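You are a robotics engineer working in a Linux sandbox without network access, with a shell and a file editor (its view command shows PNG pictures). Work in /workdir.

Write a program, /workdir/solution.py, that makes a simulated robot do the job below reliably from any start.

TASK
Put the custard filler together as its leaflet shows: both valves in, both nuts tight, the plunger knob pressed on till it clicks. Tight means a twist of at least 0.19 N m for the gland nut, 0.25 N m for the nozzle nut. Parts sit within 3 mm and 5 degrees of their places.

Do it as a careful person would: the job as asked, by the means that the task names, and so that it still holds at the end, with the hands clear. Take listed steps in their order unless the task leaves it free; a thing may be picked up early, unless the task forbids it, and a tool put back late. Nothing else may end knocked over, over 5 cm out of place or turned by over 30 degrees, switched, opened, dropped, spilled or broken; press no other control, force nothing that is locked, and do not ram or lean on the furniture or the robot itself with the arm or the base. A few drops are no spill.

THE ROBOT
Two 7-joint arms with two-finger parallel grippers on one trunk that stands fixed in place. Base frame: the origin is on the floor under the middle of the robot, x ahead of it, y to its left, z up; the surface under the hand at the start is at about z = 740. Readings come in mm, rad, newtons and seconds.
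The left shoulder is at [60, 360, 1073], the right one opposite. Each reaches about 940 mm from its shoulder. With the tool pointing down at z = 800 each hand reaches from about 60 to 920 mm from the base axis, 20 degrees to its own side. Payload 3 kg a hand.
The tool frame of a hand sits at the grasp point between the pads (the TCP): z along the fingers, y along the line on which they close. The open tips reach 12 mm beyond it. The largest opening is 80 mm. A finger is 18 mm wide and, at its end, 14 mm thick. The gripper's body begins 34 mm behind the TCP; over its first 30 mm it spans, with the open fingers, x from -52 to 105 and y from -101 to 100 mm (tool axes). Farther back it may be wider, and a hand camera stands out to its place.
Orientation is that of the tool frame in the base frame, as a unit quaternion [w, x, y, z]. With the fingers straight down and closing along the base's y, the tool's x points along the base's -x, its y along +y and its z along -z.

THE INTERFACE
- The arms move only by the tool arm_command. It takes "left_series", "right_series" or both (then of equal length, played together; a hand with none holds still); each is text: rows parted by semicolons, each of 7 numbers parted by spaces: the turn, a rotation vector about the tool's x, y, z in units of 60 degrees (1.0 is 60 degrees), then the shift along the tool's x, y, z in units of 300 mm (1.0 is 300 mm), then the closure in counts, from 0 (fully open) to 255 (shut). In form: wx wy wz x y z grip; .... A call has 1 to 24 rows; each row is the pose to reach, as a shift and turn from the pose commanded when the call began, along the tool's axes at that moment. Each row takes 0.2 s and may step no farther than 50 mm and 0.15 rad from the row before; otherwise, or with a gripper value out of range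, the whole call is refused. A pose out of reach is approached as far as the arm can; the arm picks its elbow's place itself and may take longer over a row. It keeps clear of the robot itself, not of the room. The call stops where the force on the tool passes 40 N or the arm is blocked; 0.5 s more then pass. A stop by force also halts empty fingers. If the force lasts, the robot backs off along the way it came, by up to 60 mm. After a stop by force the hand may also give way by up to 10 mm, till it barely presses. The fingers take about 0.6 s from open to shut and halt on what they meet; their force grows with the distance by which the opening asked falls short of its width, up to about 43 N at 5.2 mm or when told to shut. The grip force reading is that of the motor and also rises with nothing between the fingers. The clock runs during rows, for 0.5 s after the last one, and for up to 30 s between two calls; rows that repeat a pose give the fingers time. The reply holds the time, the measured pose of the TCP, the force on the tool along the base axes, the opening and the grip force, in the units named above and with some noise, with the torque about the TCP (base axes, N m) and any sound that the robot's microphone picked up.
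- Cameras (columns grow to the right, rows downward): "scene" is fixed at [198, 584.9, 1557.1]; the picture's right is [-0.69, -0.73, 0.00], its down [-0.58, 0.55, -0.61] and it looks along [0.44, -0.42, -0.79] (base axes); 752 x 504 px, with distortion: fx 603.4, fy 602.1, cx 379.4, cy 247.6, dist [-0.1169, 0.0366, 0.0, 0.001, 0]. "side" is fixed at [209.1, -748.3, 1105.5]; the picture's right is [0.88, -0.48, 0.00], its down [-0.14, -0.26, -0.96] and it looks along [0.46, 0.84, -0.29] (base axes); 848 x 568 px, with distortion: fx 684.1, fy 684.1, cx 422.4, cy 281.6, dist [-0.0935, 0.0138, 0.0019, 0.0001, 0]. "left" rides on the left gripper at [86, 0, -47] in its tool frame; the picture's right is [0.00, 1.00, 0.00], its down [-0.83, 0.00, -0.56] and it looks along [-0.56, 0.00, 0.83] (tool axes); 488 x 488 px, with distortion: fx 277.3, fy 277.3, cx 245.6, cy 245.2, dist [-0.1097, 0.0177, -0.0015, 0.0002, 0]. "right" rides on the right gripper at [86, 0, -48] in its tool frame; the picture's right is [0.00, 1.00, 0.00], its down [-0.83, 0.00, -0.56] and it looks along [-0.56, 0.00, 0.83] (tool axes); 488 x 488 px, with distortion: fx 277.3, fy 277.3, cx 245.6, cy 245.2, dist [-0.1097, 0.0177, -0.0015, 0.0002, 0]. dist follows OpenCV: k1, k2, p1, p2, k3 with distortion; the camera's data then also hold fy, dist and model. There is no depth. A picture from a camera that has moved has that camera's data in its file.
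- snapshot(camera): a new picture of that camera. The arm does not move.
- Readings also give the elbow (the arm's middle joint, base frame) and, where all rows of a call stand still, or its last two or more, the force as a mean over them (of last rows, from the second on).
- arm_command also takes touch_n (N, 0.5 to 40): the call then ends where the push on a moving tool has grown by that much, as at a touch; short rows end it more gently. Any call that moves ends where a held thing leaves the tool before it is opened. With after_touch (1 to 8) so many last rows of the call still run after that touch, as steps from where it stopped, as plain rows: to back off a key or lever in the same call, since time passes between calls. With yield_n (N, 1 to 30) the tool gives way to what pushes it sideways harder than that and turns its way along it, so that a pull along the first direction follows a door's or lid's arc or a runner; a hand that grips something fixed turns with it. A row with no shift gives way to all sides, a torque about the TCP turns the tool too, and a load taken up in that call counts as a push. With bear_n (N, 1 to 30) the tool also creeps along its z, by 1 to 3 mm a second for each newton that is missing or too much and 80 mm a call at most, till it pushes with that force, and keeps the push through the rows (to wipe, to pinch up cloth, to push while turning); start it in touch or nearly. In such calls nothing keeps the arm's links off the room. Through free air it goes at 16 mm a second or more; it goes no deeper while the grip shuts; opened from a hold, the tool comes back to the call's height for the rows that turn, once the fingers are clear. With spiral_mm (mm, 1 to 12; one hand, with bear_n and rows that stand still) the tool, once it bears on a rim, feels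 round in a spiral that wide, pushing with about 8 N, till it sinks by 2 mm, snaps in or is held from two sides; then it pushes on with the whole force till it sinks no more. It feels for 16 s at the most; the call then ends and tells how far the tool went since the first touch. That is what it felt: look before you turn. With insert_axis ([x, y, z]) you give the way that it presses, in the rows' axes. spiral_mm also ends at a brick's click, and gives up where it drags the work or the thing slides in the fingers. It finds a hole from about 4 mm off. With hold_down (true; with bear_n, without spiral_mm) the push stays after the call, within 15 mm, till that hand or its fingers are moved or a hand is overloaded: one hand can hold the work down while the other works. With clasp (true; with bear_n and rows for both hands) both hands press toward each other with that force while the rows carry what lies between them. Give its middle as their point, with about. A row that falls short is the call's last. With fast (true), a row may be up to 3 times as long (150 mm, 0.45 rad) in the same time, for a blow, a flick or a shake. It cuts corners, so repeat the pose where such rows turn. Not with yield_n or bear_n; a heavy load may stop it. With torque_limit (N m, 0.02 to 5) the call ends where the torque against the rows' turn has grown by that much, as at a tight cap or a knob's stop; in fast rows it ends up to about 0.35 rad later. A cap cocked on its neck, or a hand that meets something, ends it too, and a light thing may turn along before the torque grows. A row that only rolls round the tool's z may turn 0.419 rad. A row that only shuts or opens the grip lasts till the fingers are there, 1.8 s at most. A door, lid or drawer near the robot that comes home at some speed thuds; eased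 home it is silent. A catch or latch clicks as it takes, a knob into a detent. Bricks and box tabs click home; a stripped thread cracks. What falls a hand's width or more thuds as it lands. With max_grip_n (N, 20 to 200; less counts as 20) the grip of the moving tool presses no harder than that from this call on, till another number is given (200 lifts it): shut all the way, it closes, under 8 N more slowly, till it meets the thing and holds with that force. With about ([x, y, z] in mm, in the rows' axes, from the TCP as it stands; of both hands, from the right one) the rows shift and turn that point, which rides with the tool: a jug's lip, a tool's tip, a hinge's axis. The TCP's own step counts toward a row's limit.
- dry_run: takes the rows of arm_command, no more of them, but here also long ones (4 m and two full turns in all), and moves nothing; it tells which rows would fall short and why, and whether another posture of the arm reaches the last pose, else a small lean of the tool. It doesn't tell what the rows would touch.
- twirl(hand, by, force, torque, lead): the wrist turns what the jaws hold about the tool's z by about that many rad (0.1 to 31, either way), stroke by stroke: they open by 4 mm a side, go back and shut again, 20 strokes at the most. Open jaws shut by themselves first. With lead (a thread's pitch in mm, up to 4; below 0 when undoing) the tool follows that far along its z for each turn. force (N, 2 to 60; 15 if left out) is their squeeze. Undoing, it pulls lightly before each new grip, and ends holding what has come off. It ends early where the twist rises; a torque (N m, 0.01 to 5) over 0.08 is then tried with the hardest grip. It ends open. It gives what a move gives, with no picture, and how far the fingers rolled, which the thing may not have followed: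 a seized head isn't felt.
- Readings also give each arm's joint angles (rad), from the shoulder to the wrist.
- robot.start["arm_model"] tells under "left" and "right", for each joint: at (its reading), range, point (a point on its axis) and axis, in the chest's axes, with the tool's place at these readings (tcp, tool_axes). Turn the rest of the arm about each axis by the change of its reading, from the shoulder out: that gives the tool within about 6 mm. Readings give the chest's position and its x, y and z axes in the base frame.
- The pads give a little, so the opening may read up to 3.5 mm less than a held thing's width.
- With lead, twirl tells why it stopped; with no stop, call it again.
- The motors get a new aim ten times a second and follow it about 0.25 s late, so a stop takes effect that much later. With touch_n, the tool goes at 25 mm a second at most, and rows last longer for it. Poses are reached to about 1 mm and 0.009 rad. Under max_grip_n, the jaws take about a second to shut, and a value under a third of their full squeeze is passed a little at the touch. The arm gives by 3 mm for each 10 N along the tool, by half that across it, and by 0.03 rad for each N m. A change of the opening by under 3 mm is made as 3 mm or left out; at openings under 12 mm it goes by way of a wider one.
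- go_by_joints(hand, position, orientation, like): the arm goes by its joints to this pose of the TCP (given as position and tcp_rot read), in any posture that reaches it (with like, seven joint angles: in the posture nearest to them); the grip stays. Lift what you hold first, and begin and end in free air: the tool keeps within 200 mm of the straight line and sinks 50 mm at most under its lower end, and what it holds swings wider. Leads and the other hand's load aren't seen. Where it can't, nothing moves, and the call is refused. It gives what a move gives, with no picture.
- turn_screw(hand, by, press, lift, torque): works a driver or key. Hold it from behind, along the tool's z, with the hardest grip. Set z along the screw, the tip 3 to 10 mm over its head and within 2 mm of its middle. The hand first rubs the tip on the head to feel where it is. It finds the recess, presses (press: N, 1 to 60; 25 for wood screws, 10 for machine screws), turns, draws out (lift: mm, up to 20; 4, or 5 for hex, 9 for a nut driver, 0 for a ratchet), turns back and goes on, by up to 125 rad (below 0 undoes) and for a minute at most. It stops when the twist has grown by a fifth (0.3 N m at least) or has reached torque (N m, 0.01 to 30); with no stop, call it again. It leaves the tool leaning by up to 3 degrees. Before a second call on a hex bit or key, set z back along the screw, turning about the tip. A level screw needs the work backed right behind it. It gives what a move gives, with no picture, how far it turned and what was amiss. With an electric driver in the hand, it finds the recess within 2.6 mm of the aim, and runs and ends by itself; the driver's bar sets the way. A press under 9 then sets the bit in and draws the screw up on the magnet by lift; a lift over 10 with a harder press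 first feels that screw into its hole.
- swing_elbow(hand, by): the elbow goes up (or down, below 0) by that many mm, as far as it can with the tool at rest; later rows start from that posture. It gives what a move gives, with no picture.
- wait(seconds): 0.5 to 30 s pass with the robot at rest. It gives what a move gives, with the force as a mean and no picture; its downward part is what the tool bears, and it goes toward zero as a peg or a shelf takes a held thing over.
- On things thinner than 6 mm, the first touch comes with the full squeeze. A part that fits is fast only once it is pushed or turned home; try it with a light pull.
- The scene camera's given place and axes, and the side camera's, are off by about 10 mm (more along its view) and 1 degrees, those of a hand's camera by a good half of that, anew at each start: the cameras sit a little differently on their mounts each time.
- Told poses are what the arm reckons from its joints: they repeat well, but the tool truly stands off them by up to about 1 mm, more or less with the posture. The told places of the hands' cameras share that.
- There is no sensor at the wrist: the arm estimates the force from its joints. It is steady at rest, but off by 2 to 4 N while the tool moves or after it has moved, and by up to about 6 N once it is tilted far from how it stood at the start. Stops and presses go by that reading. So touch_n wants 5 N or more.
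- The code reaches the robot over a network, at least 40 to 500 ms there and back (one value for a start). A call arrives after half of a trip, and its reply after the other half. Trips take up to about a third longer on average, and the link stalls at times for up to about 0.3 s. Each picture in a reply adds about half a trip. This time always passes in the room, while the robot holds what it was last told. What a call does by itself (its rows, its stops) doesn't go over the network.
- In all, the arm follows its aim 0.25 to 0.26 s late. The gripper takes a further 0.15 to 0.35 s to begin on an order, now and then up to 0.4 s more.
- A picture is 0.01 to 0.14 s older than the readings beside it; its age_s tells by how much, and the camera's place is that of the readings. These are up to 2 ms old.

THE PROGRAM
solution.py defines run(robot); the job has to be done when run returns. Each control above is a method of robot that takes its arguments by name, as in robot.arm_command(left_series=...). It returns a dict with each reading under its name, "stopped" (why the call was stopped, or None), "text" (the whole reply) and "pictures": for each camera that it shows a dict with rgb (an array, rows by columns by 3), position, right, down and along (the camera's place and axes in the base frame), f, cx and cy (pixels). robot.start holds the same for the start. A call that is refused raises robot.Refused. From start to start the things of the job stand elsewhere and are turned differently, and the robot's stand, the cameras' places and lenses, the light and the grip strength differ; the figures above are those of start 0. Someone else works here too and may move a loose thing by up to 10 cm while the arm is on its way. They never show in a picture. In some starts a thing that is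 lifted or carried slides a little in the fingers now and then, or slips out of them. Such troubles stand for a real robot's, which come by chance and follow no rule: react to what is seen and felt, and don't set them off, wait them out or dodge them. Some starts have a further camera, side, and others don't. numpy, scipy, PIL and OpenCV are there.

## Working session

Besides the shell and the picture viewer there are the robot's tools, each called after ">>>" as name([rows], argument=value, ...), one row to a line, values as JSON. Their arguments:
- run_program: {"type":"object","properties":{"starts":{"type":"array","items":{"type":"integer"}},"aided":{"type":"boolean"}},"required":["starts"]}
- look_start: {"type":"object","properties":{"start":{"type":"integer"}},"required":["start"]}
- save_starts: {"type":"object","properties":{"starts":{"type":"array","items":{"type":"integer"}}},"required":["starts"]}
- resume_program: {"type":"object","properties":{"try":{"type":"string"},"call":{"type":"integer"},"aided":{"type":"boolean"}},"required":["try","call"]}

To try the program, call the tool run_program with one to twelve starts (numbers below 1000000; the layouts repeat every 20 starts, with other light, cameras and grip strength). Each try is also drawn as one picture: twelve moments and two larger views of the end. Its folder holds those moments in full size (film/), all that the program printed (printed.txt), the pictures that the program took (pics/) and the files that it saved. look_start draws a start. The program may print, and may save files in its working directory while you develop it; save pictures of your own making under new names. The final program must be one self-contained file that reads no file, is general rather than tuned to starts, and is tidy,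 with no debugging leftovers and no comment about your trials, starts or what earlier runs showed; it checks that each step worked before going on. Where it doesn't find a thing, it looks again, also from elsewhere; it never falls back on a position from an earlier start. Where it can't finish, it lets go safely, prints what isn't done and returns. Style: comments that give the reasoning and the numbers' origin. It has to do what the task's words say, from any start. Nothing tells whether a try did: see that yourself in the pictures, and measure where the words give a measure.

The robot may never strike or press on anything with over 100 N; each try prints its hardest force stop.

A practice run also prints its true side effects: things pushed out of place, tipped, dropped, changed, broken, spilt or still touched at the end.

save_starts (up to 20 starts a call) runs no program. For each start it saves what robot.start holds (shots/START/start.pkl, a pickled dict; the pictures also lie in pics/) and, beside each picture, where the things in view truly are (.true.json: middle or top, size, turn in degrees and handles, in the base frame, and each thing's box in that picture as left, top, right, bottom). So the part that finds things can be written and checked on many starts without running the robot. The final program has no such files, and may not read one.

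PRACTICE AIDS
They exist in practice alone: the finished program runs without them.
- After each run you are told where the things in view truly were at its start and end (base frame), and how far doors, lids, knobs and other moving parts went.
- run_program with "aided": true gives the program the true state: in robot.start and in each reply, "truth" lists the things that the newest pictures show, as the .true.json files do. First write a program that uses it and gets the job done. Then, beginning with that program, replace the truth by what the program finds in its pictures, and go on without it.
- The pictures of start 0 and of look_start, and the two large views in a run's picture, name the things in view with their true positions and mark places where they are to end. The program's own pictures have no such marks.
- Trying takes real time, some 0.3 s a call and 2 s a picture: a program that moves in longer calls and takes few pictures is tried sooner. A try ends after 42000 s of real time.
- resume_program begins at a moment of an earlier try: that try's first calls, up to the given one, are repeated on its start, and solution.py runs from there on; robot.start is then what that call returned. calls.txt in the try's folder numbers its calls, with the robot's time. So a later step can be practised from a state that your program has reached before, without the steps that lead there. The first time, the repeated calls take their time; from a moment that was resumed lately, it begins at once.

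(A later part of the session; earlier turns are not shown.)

```bash
cd /workdir && ls -la . src dev && wc -l src/*.py && cat mk.sh && cat src/10_geometry.py src/20_shapes.py
```

```text
.:
total 136
drwxr-xr-x  9 agent agent  4096 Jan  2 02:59 .
drwxr-xr-x 22 root  root   4096 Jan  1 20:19 ..
-rw-r--r--  1 agent agent  1568 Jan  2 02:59 brief.py
drwxr-xr-x  2 agent agent  4096 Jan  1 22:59 data
drwxr-xr-x  2 agent agent  4096 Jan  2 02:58 dev
-rwxr-xr-x  1 agent agent    66 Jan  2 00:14 mk.sh
drwxr-xr-x  2 agent agent  4096 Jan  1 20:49 pics
drwxr-xr-x 60 agent agent  4096 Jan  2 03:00 runs
drwxr-xr-x 22 agent agent  4096 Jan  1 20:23 shots
-rw-r--r--  1 agent agent 89662 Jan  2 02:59 solution.py
drwxr-xr-x  2 agent agent  4096 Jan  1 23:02 src
drwxr-xr-x  3 agent agent  4096 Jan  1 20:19 start0
-rw-r--r--  1 agent agent   559 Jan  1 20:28 summ.py

dev:
total 220
drwxr-xr-x 2 agent agent 4096 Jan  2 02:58 .
drwxr-xr-x 9 agent agent 4096 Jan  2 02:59 ..
-rw-r--r-- 1 agent agent 1900 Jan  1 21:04 aid.py
-rw-r--r-- 1 agent agent 3232 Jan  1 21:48 arm0.py
-rw-r--r-- 1 agent agent 2339 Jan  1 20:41 ba.py
-rw-r--r-- 1 agent agent 1163 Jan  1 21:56 basem.py
-rw-r--r-- 1 agent agent  293 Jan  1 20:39 cal2.pkl
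-rw-r--r-- 1 agent agent 5943 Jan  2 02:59 debug.py
-rw-r--r-- 1 agent agent 3431 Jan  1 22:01 dims.py
-rw-r--r-- 1 agent agent  849 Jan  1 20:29 e1.py
-rw-r--r-- 1 agent agent  504 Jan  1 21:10 e10.py
-rw-r--r-- 1 agent agent 2343 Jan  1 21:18 e11.py
-rw-r--r-- 1 agent agent 1955 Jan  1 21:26 e12.py
-rw-r--r-- 1 agent agent 1886 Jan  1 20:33 e2.py
-rw-r--r-- 1 agent agent 1420 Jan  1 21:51 e20.py
-rw-r--r-- 1 agent agent  965 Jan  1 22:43 e21.py
-rw-r--r-- 1 agent agent  764 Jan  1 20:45 e3.py
-rw-r--r-- 1 agent agent 1430 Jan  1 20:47 e4.py
-rw-r--r-- 1 agent agent  392 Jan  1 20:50 e5.py
-rw-r--r-- 1 agent agent 1460 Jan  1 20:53 e6.py
-rw-r--r-- 1 agent agent 1242 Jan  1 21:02 e7.py
-rw-r--r-- 1 agent agent  299 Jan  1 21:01 e8.py
-rw-r--r-- 1 agent agent  558 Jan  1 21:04 e9.py
-rw-r--r-- 1 agent agent 1315 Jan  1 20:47 gripview.py
-rw-r--r-- 1 agent agent 2492 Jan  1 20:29 lib0.py
-rw-r--r-- 1 agent agent 1829 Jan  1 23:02 off.py
-rw-r--r-- 1 agent agent 1121 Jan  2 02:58 oj.py
-rw-r--r-- 1 agent agent 1226 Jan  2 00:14 res.py
-rw-r--r-- 1 agent agent  955 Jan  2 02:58 rv.py
-rw-r--r-- 1 agent agent 6193 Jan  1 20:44 shape.pkl
-rw-r--r-- 1 agent agent 6391 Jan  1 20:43 shapefit.py
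-rw-r--r-- 1 agent agent 1353 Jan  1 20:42 shapes.py
-rw-r--r-- 1 agent agent  467 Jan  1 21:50 sheet.py
-rw-r--r-- 1 agent agent 3757 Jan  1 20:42 sor0.py
-rw-r--r-- 1 agent agent  865 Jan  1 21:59 t1.py
-rw-r--r-- 1 agent agent  766 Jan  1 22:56 t10.py
-rw-r--r-- 1 agent agent 2243 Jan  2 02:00 t11.py
-rw-r--r-- 1 agent agent  899 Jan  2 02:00 t12.py
-rw-r--r-- 1 agent agent  820 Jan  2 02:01 t13.py
-rw-r--r-- 1 agent agent 1457 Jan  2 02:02 t14.py
-rw-r--r-- 1 agent agent  551 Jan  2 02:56 t15.py
-rw-r--r-- 1 agent agent  347 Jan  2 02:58 t16.py
-rw-r--r-- 1 agent agent 1359 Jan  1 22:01 t2.py
-rw-r--r-- 1 agent agent 2199 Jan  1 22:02 t3.py
-rw-r--r-- 1 agent agent 1254 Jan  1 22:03 t4.py
-rw-r--r-- 1 agent agent 1719 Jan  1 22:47 t5.py
-rw-r--r-- 1 agent agent  692 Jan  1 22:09 t6.py
-rw-r--r-- 1 agent agent 3437 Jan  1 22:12 t7.py
-rw-r--r-- 1 agent agent  811 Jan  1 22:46 t8.py
-rw-r--r-- 1 agent agent  290 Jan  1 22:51 t9.py
-rw-r--r-- 1 agent agent 1993 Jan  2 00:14 x1.py
-rw-r--r-- 1 agent agent  788 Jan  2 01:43 x2.py

src:
total 104
drwxr-xr-x 2 agent agent  4096 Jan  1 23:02 .
drwxr-xr-x 9 agent agent  4096 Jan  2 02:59 ..
-rw-r--r-- 1 agent agent  1932 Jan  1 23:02 10_geometry.py
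-rw-r--r-- 1 agent agent  9220 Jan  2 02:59 20_shapes.py
-rw-r--r-- 1 agent agent 11582 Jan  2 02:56 30_vision.py
-rw-r--r-- 1 agent agent 12537 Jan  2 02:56 35_search.py
-rw-r--r-- 1 agent agent 11028 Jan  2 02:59 40_arm.py
-rw-r--r-- 1 agent agent  5783 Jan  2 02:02 50_scene.py
-rw-r--r-- 1 agent agent  8050 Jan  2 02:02 55_plan.py
-rw-r--r-- 1 agent agent 23587 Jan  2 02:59 60_job.py
   75 src/10_geometry.py
  166 src/20_shapes.py
  220 src/30_vision.py
  240 src/35_search.py
  225 src/40_arm.py
  103 src/50_scene.py
  150 src/55_plan.py
  473 src/60_job.py
 1652 total
#!/bin/sh
cd /workdir; cat src/*.py dev/debug.py $@ > solution.py
import collections
import contextlib
import functools
import itertools
import math

import cv2
import numpy as np
from scipy.spatial import cKDTree
from scipy.spatial.transform import Rotation

# Lengths are in mm, forces in N and angles in rad. A pose is a 4 x 4 matrix.
DEG = math.pi / 180
UP = np.array([0.0, 0.0, 1.0])
TABLE = 740.0
FINGERS_DOWN = np.diag([-1.0, 1.0, -1.0])


def unit(v):
    v = np.asarray(v, float)
    return v / np.maximum(np.linalg.norm(v, axis=-1, keepdims=True), 1e-12)


def ramp(value, low, high):
    return np.clip((value - low) / (high - low), 0, 1)


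def turn(rotvec):
    return Rotation.from_rotvec(np.asarray(rotvec, float)).as_matrix()


def rotvec(matrix):
    return Rotation.from_matrix(matrix).as_rotvec()


def pose(place=(0, 0, 0), axes=np.eye(3)):
    out = np.eye(4)
    out[:3, :3], out[:3, 3] = axes, place
    return out


def inverse(frame):
    return pose(-frame[:3, 3] @ frame[:3, :3], frame[:3, :3].T)


def carry(frame, points):
    """Points given in a frame, as seen from outside it."""
    return np.asarray(points, float) @ frame[:3, :3].T + frame[:3, 3]


def within(frame, points):
    """Points given outside a frame, as seen from inside it."""
    return (np.asarray(points, float) - frame[:3, 3]) @ frame[:3, :3]


def shifted(frame, by):
    return pose(by) @ frame


def spun(frame, centre, angle):
    """The frame turned about the vertical through centre."""
    return pose(centre, turn(UP * angle)) @ pose(-np.asarray(centre)) @ frame


def tool_axes(heading, pitch=0.0, roll=0.0):
    """Heading is the way the hand's camera looks; pitch > 0 swings the fingers that way."""
    return Rotation.from_euler("ZYX", [heading, -pitch, roll]).as_matrix() @ FINGERS_DOWN


def tool_angles(frame):
    return Rotation.from_matrix(frame[..., :3, :3] @ FINGERS_DOWN).as_euler("ZYX") * [1, -1, 1]


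def wrap(angle):
    return (angle + math.pi) % (2 * math.pi) - math.pi


# ---------------------------------------------------------------- shapes

def box(x, y, z):
    return np.array([x, y, z], float).T


def box_blocks(bounds, points, eye):
    """Which points the box (lowest and highest corner) hides from the eye."""
    with np.errstate(divide="ignore", invalid="ignore"):
        along = (bounds[:, None] - points) / (eye - points)
    near, far = along.min(0).max(1), along.max(0).min(1)
    return (near < far) & (far > 0) & (near < 1)


class Piece:
    """A profile of (radius, height) points, swept round an upright axis or round a rectangle.

    The profile runs outward along the underside, up the outside and inward over the top. A point
    may name the paint that holds from there on.
    """

    def __init__(self, *profile, at=(0, 0), core=(0, 0)):
        self.profile = np.array([p[:2] for p in profile], float)
        self.at, self.core = np.r_[at, 0.0], np.r_[core, 0.0]
        self.round = not self.core.any()
        paints = list(itertools.accumulate((p[2:] for p in profile), lambda old, new: new or old))
        steps = np.diff(self.profile, axis=0)
        self.lengths = np.linalg.norm(steps, axis=1)
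        self.normals = unit(steps)[:, ::-1] * [1, -1]
        bends = wrap(np.diff(np.arctan2(steps[:, 1], steps[:, 0])))
        rings, skin, self.paints = [], [], []
        for k, bend in enumerate(bends):
            places, out = self.ring(*self.profile[k + 1])
            faces = [out * n[0] + UP * n[1] for n in self.normals[k:k + 2]]
            # A change of paint always shows as a line; a sharp corner does in most light.
            line = 1.0 if paints[k] != paints[k + 1] else 0.5 * (bend > 40 * DEG)
            rings.append(np.c_[places, np.cross(UP, out), faces[0], faces[1], np.tile([bend > 0, line], (len(out), 1))])
        for k, normal in enumerate(self.normals):
            for share in np.linspace(0, 1, 2 * math.ceil(self.lengths[k] / 5) + 1)[1::2]:
                places, out = self.ring(*(self.profile[k] + share * steps[k]), spacing=4)
                skin.append(np.c_[places, out * normal[0] + UP * normal[1]])
                self.paints += [paints[k][0]] * len(out)
        for x, y in itertools.product(*(np.arange(-half, half, 10) + 5 for half in core)):
            skin.append(np.r_[self.at + (x, y, self.profile[-1, 1]), UP])
            self.paints.append(paints[-1][0])
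        self.rings, self.skin = np.vstack(rings), np.vstack(skin)

    def ring(self, radius, height, spacing=2.0):
        """Points round the piece at one point of its profile, and the way outward at each."""
        count = 4 * max(3, math.ceil(radius * math.pi / 2 / spacing))
        angles = (np.arange(count) + 0.5) * 2 * math.pi / count
        out = np.c_[np.cos(angles), np.sin(angles), 0 * angles]
        cores = np.sign(out) * self.core
        for axis, side in itertools.product((0, 1), (-1, 1)):
            run = np.arange(-self.core[1 - axis], self.core[1 - axis], 2 * spacing)[1:, None]
            way = side * np.eye(3)[axis]
            cores = np.vstack([cores, way * self.core + run * np.eye(3)[1 - axis]])
            out = np.vstack([out, way + 0 * run])
        return self.at + cores + radius * out + UP * height, out

    def edges(self, eye):
        """Rows of (point, tangent, outward normal, weight) for the edges that face the eye."""
        points, tangents, before, after = np.split(self.rings[:, :12], 4, axis=1)
        convex, line = self.rings[:, 12:].T
        seen = [((eye - points) * face).sum(1) > 0 for face in (before, after)]
        weights = np.where(seen[0] != seen[1], convex, line * seen[0])
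        rows = [np.c_[points, tangents, unit(before + after), weights][weights > 0]]
        if self.round:
            x, y, z = eye - self.at
            for k, ((nr, nz), length) in enumerate(zip(self.normals, self.lengths)):
                (r0, z0), (r1, z1) = self.profile[k:k + 2]
                grazing = nr * r0 + nz * (z0 - z), nr * math.hypot(x, y)
                if length < 2 or abs(grazing[0]) >= grazing[1]:
                    continue
                share = np.linspace(0, 1, 2 * int(length / 2) + 1)[1::2, None]
                for side in (-1, 1):
                    angle = math.atan2(y, x) + side * math.acos(grazing[0] / grazing[1])
                    out = np.array([math.cos(angle), math.sin(angle), 0])
                    step = out * (r1 - r0) + UP * (z1 - z0)
                    start = np.r_[self.at + out * r0 + UP * z0, step / length, out * nr + UP * nz, 1]
                    rows.append(start + share * np.r_[step, np.zeros(7)])
        return np.vstack(rows)

    def blocks(self, points, eye):
        """Which points this piece hides from the eye."""
        points, eye = points - self.at, eye - self.at
        radius, height = self.profile.T
        if not self.round:
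            half = self.core[:2] + 0.7 * radius.max() - 0.5  # a box just inside the round corners
            bounds = np.array([[*-half, height.min()], [*half, height.max() - 0.5]])
            return box_blocks(bounds, points, eye)
        # Each stretch of the profile is a cone: solve where the line of sight cuts it.
        way = eye - points
        rise = np.where(np.abs(np.diff(height)) < 0.01, 0.01, np.diff(height))
        slope = np.diff(radius) / rise
        r, dr = radius[:-1] + slope * (points[:, 2:] - height[:-1]), slope * way[:, 2:]
        a = (way[:, :2] ** 2).sum(1, keepdims=True) - dr * dr + 1e-9
        b = (points[:, :2] * way[:, :2]).sum(1, keepdims=True) - r * dr
        square = b * b - a * ((points[:, :2] ** 2).sum(1, keepdims=True) - r * r)
        along = (-b + np.sqrt(np.abs(square)) * np.array([-1, 1])[:, None, None]) / a
        share = (points[:, 2:] + along * way[:, 2:] - height[:-1]) / rise
        return ((square > 0) & (along > 0) & (along < 1) & (share >= 0) & (share <= 1)).any((0, 2))


class Shape:
    """A rigid thing made of pieces, with its origin under its middle and z up."""

    def __init__(self, name, *pieces):
        self.name, self.pieces = name, pieces
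        self.skin = np.vstack([p.skin for p in pieces])
        self.paints = np.concatenate([p.paints for p in pieces])
        self.profile = pieces[0].profile
        self.hull = np.vstack([p.rings[:, :3] for p in pieces] + [self.skin[:, :3]])
        self.cloud = self.hull[np.unique(self.hull // 3, axis=0, return_index=True)[1]]  # thinned to 3 mm
        self.height = self.hull[:, 2].max()
        self.middle = UP * self.height / 2
        self.size = np.linalg.norm(self.hull - self.middle, axis=1).max()

    def blocks(self, points, eye):
        return np.any([p.blocks(points, eye) for p in self.pieces], axis=0)

    def edges(self, eye):
        rows = np.vstack([p.edges(eye) for p in self.pieces])
        return rows[~self.blocks(rows[:, :3] + 0.15 * rows[:, 6:9], eye)]


def port(x, top):
    return Piece((0, 48.3, "steel"), (18, 48.3), (18, top), (14.8, top), (14.0, top - 3.5, "bore"), (13.7, 48.5),
                 (4.4, 48.5, "black"), (0, 48.5), at=(x, 0))


BASE = Shape(
    "base",
    Piece((0, 0, "green"), (16.5, 0), (21.4, 9.8), (21.4, 16.5), (20.2, 19.9), (17.4, 21), (0, 21), core=(100.5, 37)),
    Piece((0, 21, "red"), (0.3, 21), (0.3, 21.1), (0, 21.1), at=(0, -44), core=(29.2, 7.5)),
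    Piece((0, 21, "steel"), (1, 21), (1, 48), (0, 48.3), core=(107.2, 25.2)),
    port(-82, 70), port(0, 113), port(82, 70))
VALVE = Shape("valve", Piece(
    (0, 0, "red"), (9.9, 0), (12.35, 2.5), (12.35, 6.8), (5.75, 8.6), (5.75, 32.8), (4.8, 33.8), (0, 33.8)))
NOZZLE = Shape("nozzle", Piece(
    (0, 0, "steel"), (11.5, 0), (12, 6.8), (17.5, 6.8), (17.5, 9.4), (11.7, 9.4), (11.7, 25), (9.9, 32), (4.3, 48),
    (2.9, 77.8), (1.8, 77.8, "black"), (0, 77.8)))
NOZZLE_NUT = Shape("nozzle nut", Piece(
    (12.3, 14, "blue"), (19, 14), (19, 0), (23.2, 0), (23.2, 16.7), (12.3, 16.7), (12.3, 14), (13, 14)))
PLUNGER = Shape("plunger", Piece(
    (0, 0, "white"), (11, 0), (12.9, 3), (12.9, 8.2, "black"), (12.9, 11.9, "white"), (12.9, 18.3),
    (5.85, 18.3, "steel"), (5.85, 99), (4.9, 99.9), (0, 99.9)))
GLAND_NUT = Shape("gland nut", Piece(
    (6.3, 14, "black"), (19, 14), (19, 0), (23.1, 0), (23.1, 17), (6.3, 17), (6.3, 14), (7, 14)))
COLLAR = Shape("collar", Piece(
    (6.4, 7.5, "yellow"), (6.4, 0), (12.3, 0), (12.3, 14.9), (6.4, 14.9), (6.4, 7.5)))
KNOB = Shape("knob", Piece(
    (0, 0, "red"), (11.1, 0), (11.1, 13), (20.1, 16.5), (21.55, 21), (21.55, 25), (20.2, 29), (13.4, 32), (0, 33)))
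HOPPER = Shape("hopper", Piece(
    (0, 0, "white"), (23.4, 0), (23.4, 18.9), (28.9, 32.8), (28.9, 132), (26.1, 132, "bore"), (26.1, 35), (0, 30)))
LID = Shape("lid", Piece(
    (0, 0, "green"), (23, 0), (23.5, 7.6), (29.45, 7.6), (29.45, 10.2), (27.5, 11), (9.65, 11), (9.65, 27.6),
    (8.5, 28.5), (0, 28.5)))
BOARD = Shape("board", Piece((0, 0, "wood"), (12, 0), (12, 10), (0, 10), core=(128, 128)))
BOARD_HALF = 140
TALL_RING = Shape("ring", Piece((14, 0, "wood"), (22, 0), (22, 20), (14, 20), (14, 0)))
LOW_RING = Shape("ring", Piece((14, 0, "wood"), (21, 0), (21, 5), (14, 5), (14, 0)))
LEAFLET = Shape("leaflet", Piece((0, 0, "white"), (1, 0), (1, 2), (0, 2), at=(0, 148.5), core=(209, 147.5)))
LEAFLET_LEAN = 62 * DEG
```

```bash
cd /workdir && cat src/30_vision.py
```

```text
# ---------------------------------------------------------------- pictures

def hand_boxes(width, margin=0.0):
    """The gripper as boxes in its tool frame: body, connector, camera, its stalk, and the fingers."""
    boxes = [box((-17.8, 17.8), (-101, 101), (-100, -34.4)), box((-52.3, -18), (-19, 19), (-100, -44)),
             box((73, 110), (-19, 19), (-85, -45)), box((18, 85), (-15, 15), (-105, -70))]
    boxes = [bounds + [[-margin], [margin]] for bounds in boxes]
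    for side in (-1, 1):
        for half, thick, z in ((9, 14.5, (-9, 12.1)), (10.5, 20, (-20, -9)), (10.5, 26, (-35, -20))):
            boxes.append(box((-half, half), sorted(side * (width / 2 + np.array([0, thick]))), z))
    return np.array(boxes)


def corners(boxes, count=2):
    """The corners of some boxes, or a lattice of count points a side in each."""
    low, high = np.reshape(boxes, (-1, 2, 1, 3)).swapaxes(0, 1)
    return (low + (high - low) * np.indices([count] * 3).reshape(3, -1).T / (count - 1)).reshape(-1, 3)


class Camera:
    """How a hand's camera truly sits on its mount, as a correction to its told pose."""

    def __init__(self):
        self.mount = np.eye(4)


class View:
    def __init__(self, camera, picture, tool, width):
        self.camera, self.tool, self.width = camera, tool, width
        axes = Rotation.from_matrix(np.column_stack([picture[k] for k in ("right", "down", "along")]))
        self.told = pose(picture["position"], axes.as_matrix())
        self.focal = np.array([picture["f"], picture.get("fy", picture["f"])])
        self.centre = np.array([picture["cx"], picture["cy"]])
        self.lens = picture.get("dist", [0] * 5)
        self.rgb = np.asarray(picture["rgb"])
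        self.image = cv2.GaussianBlur(self.rgb.astype(np.float32), (0, 0), 0.7)
        self.fingers = hand_boxes(width)[[0, 4, 5, 6, 7, 8, 9]]
        self.planes = {}

    @property
    def pose(self):
        return self.told @ self.camera.mount

    @property
    def eye(self):
        return self.pose[:3, 3]

    def paints(self):
        """For each paint a picture of how well the pixels match it.

        Colours are logarithms of ratios, measured from the wood in the same picture, which takes
        out cast and exposure. As (red/green, blue/green), grey then lies at (-0.25, 0.33), green at
        (-0.63, 0.25), blue at (-0.6, 0.73), red at (0.65, 0.15) and yellow at (0, -0.6).
        """
        logs = np.log(self.image + 4)
        colour = np.dstack([logs[..., 0] - logs[..., 1], logs[..., 2] - logs[..., 1], logs.mean(2)])
        a, b = colour[::4, ::4, 0], colour[::4, ::4, 1]
        wood = colour[::4, ::4][(a - b > 0.42) & (a > 0.1) & (a < 0.5) & (b < -0.15) & (b > -0.6)]
        usual = np.tile(np.float32([0.28, -0.35, 4.4]), (200, 1))  # counts only where no wood shows
        a, b, light = cv2.split(colour - np.median(np.vstack([wood, usual]), axis=0))
        green = ramp(a, -0.36, -0.5) * ramp(b, 0.52, 0.42)
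        blue = ramp(a, -0.3, -0.42) * ramp(b, 0.46, 0.6)
        pale = (1.9 * b - 1.5 * a) * (1 - green) * (1 - blue)  # 0 on wood, 1 on grey
        grey, wood = ramp(pale, 0.3, 0.65), ramp(np.hypot(a, b), 0.28, 0.14)
        paints = {"red": ramp(a, 0.2, 0.42) * ramp(b, -0.4, -0.2), "green": green, "blue": blue,
                  "yellow": ramp(b, -0.18, -0.36) * ramp(a, 0.3, 0.15), "steel": ramp(pale, 0.1, 0.55),
                  "white": grey * ramp(light, -0.5, 0.0), "black": grey * ramp(light, 0.1, -0.35), "bore": grey,
                  "wood": wood, "light wood": wood * ramp(light, -1, 1)}
        return {name: np.uint8(255 * picture + 0.5) for name, picture in paints.items()}

    def paint(self, name, pixels):
        return sample(self.paints[name], pixels) / np.float32(255)

    def grain(self):
        """Edge strength (0 to 1) with the edge's direction as a doubled angle, in two channels."""
        dx, dy = (cv2.Sobel(self.image, cv2.CV_32F, k, 1 - k, scale=1 / 8) for k in (1, 0))
        field = np.dstack([(dx * dx - dy * dy).sum(2), (2 * dx * dy).sum(2)])
        field /= (self.image.mean(2, keepdims=True) + 20) / 100
        return field / (np.linalg.norm(field, axis=2, keepdims=True) + 6 ** 2)

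    def soft_grain(self):
        return cv2.GaussianBlur(self.grain, (0, 0), 1.0)

    def clear(self):
        """A picture that is 0 on the hand itself and at the border, and 1 elsewhere."""
        mask = np.zeros(self.rgb.shape[:2], np.uint8)
        mask[3:-3, 3:-3] = 1
        for bounds in self.fingers:
            outline = self.project(carry(self.tool, corners(bounds, 5)))
            cv2.fillConvexPoly(mask, cv2.convexHull(outline.astype(np.int32)), 0)
        return cv2.erode(mask, np.ones((7, 7)))

    def project(self, points):
        local = within(self.pose, points)
        x, y = np.moveaxis(local[..., :2] / np.maximum(local[..., 2:], 1e-3), -1, 0).clip(-1.6, 1.6)
        k1, k2, p1, p2, k3 = self.lens
        r = x * x + y * y
        scale = 1 + r * (k1 + r * (k2 + r * k3))
        bent = x * scale + 2 * p1 * x * y + p2 * (r + 2 * x * x), y * scale + 2 * p2 * x * y + p1 * (r + 2 * y * y)
        return np.stack(bent, -1) * self.focal + self.centre

    def slopes(self, points):
        """How the pixel of each point moves for each mm along the base's axes."""
        return (self.project(points[:, None] + 0.1 * np.eye(3)) - self.project(points)[:, None]) * 10

    def shows(self, points, others=()):
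        """Which points lie in the picture, clear of the fingers and of the other things."""
        pixels = self.project(points)
        free = ((pixels > 4) & (pixels < np.array(self.rgb.shape[1::-1]) - 5)).all(1)
        local, eye = within(self.tool, points), within(self.tool, self.eye)
        for bounds in self.fingers:
            free &= ~box_blocks(bounds, local, eye)
        sight = unit(points - self.eye)
        for other in others:
            behind = free & (np.linalg.norm(np.cross(other.middle - self.eye, sight), axis=1) < other.shape.size)
            if behind.any():
                free[behind] = ~other.shape.blocks(within(other.pose, points[behind]), within(other.pose, self.eye))
        return free

    def share(self, thing, others=()):
        """How much of a thing's near side the picture shows."""
        skin = thing.shape.skin[::len(thing.shape.skin) // 250 + 1]
        spots, eye = skin[:, :3] + 0.3 * skin[:, 3:], within(thing.pose, self.eye)
        near = ((unit(eye - spots) * skin[:, 3:]).sum(1) > 0.3) & ~thing.shape.blocks(spots, eye)
        return self.shows(carry(thing.pose, spots[near]), others).sum() / max(1, near.sum())

    def edges(self, thing, others=()):
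        """A thing's edges as seen here: points, pixels, outward normals in the picture, weights."""
        rows = thing.shape.edges(within(thing.pose, self.eye))
        rows = rows[self.shows(carry(thing.pose, rows[:, :3] + 0.15 * rows[:, 6:9]), others)]
        points = carry(thing.pose, rows[:, :3])
        pixels = self.project(points)
        along, out = (self.project(carry(thing.pose, rows[:, :3] + 0.1 * rows[:, k:k + 3])) - pixels for k in (3, 6))
        normals = unit(along)[:, ::-1] * [1, -1]
        normals *= np.where((normals * out).sum(1) < 0, -1, 1)[:, None]
        length = np.linalg.norm(along, axis=1) * 10 * np.linalg.norm(points - self.eye, axis=1) / self.focal[0]
        return points, pixels, normals, rows[:, 9] * np.minimum(length, 1)

    def offsets(self, pixels, normals, reach):
        """How far along its normal the nearest strong edge lies from each pixel, and how sure that is."""
        steps = np.arange(-reach - 1, reach + 1.1, 0.5)
        line = pixels[:, None] + normals[:, None] * steps[:, None]
        aside = normals[:, None, ::-1] * [1, -1]
        colours = sum(sample(self.image, line + k * aside, cv2.INTER_CUBIC) for k in (-1, 0, 1)) / 3
        slope = np.linalg.norm(colours[:, 2:] - colours[:, :-2], axis=2)
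        slope /= np.sqrt(colours[:, 1:-1].mean(2) + 20) / 10  # edges in shadow count alike
        low, mid, high = slope[:, :-2], slope[:, 1:-1], slope[:, 2:]
        merit = ((mid >= low) & (mid > high)) * np.sqrt(mid) * np.exp(-0.5 * (steps[2:-2] / (0.8 * reach)) ** 2)
        best = np.arange(len(pixels)), merit.argmax(1)
        low, mid, high = low[best], mid[best], high[best]
        offsets = steps[2:-2][best[1]] + 0.25 * (low - high) / np.minimum(low - 2 * mid + high, -1e-6)
        sure = (merit[best] > 0) * np.clip((mid - 2.5) / 8, 0, 1)
        return np.where(sure > 0, offsets, 0), sure


def sample(image, pixels, method=cv2.INTER_LINEAR):
    return cv2.remap(image, pixels.astype(np.float32), None, method, borderMode=cv2.BORDER_REPLICATE)


class Thing:
    def __init__(self, shape, frame):
        self.shape, self.pose = shape, frame
        self.match, self.lost = 0.0, False

    @property
    def middle(self):
        return carry(self.pose, self.shape.middle)

    @property
    def axis(self):
        return self.pose[:3, 2]


FREE = (20, 20, 20, 1, 1, 1)
STANDING = (20, 20, 0.5, 0.002, 0.002, 1)


def refine(thing, views, others=(), slack=FREE, reaches=(3, 2, 2), axes=np.eye(3), pivot=None, cameras=()):
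    """Move a thing until its edges lie on those in the pictures (robust Gauss-Newton).

    slack tells how far it is likely to be off, along and about the given axes through the pivot.
    The mounts of the given cameras are fitted along with it.
    """
    start = thing.pose
    pivot = thing.shape.middle if pivot is None else pivot
    # The mounts are off by about 6 mm and 0.6 degrees, says the robot's description.
    stiffness = 1 / np.r_[slack, np.tile([5, 5, 10, 0.01, 0.01, 0.01], len(cameras))] ** 2
    for reach in reaches:
        centre = carry(thing.pose, pivot)
        slopes, misses, weights = [np.zeros((0, len(stiffness)))], [[]], [[]]
        for view in views:
            points, pixels, normals, weight = view.edges(thing, others)
            if len(points) < 5:
                continue
            miss, sure = view.offsets(pixels, normals, reach)
            pull = (view.slopes(points) * normals[:, None]).sum(2)
            slope = np.zeros((len(points), len(stiffness)))
            slope[:, :6] = np.c_[pull @ axes, np.cross(points - centre, pull) @ axes]
            if view.camera in cameras:
                k, own = 6 + 6 * cameras.index(view.camera), view.pose[:3, :3]
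                slope[:, k:k + 6] = -np.c_[pull @ own, np.cross(points - view.eye, pull) @ own]
            slopes.append(slope), misses.append(miss), weights.append(weight * sure)
        slope, miss, weight = np.vstack(slopes), np.concatenate(misses), np.concatenate(weights)
        gone = np.r_[(centre - carry(start, pivot)) @ axes, rotvec(thing.pose[:3, :3] @ start[:3, :3].T) @ axes]
        for camera in cameras:
            gone = np.r_[gone, camera.mount[:3, 3], rotvec(camera.mount[:3, :3])]
        step = np.zeros(len(stiffness))
        for scale in (0.6, 0.4, 0.3, 0.25):
            trust = weight / (1 + ((miss - slope @ step) / (scale * reach)) ** 2)
            step = np.linalg.solve((slope.T * trust) @ slope + np.diag(stiffness),
                                   slope.T @ (trust * miss) - stiffness * gone)
        thing.pose = pose(centre + axes @ step[:3], turn(axes @ step[3:6])) @ pose(-centre) @ thing.pose
        for camera, change in zip(cameras, step[6:].reshape(-1, 6)):
            camera.mount = camera.mount @ pose(change[:3], turn(change[3:]))
```

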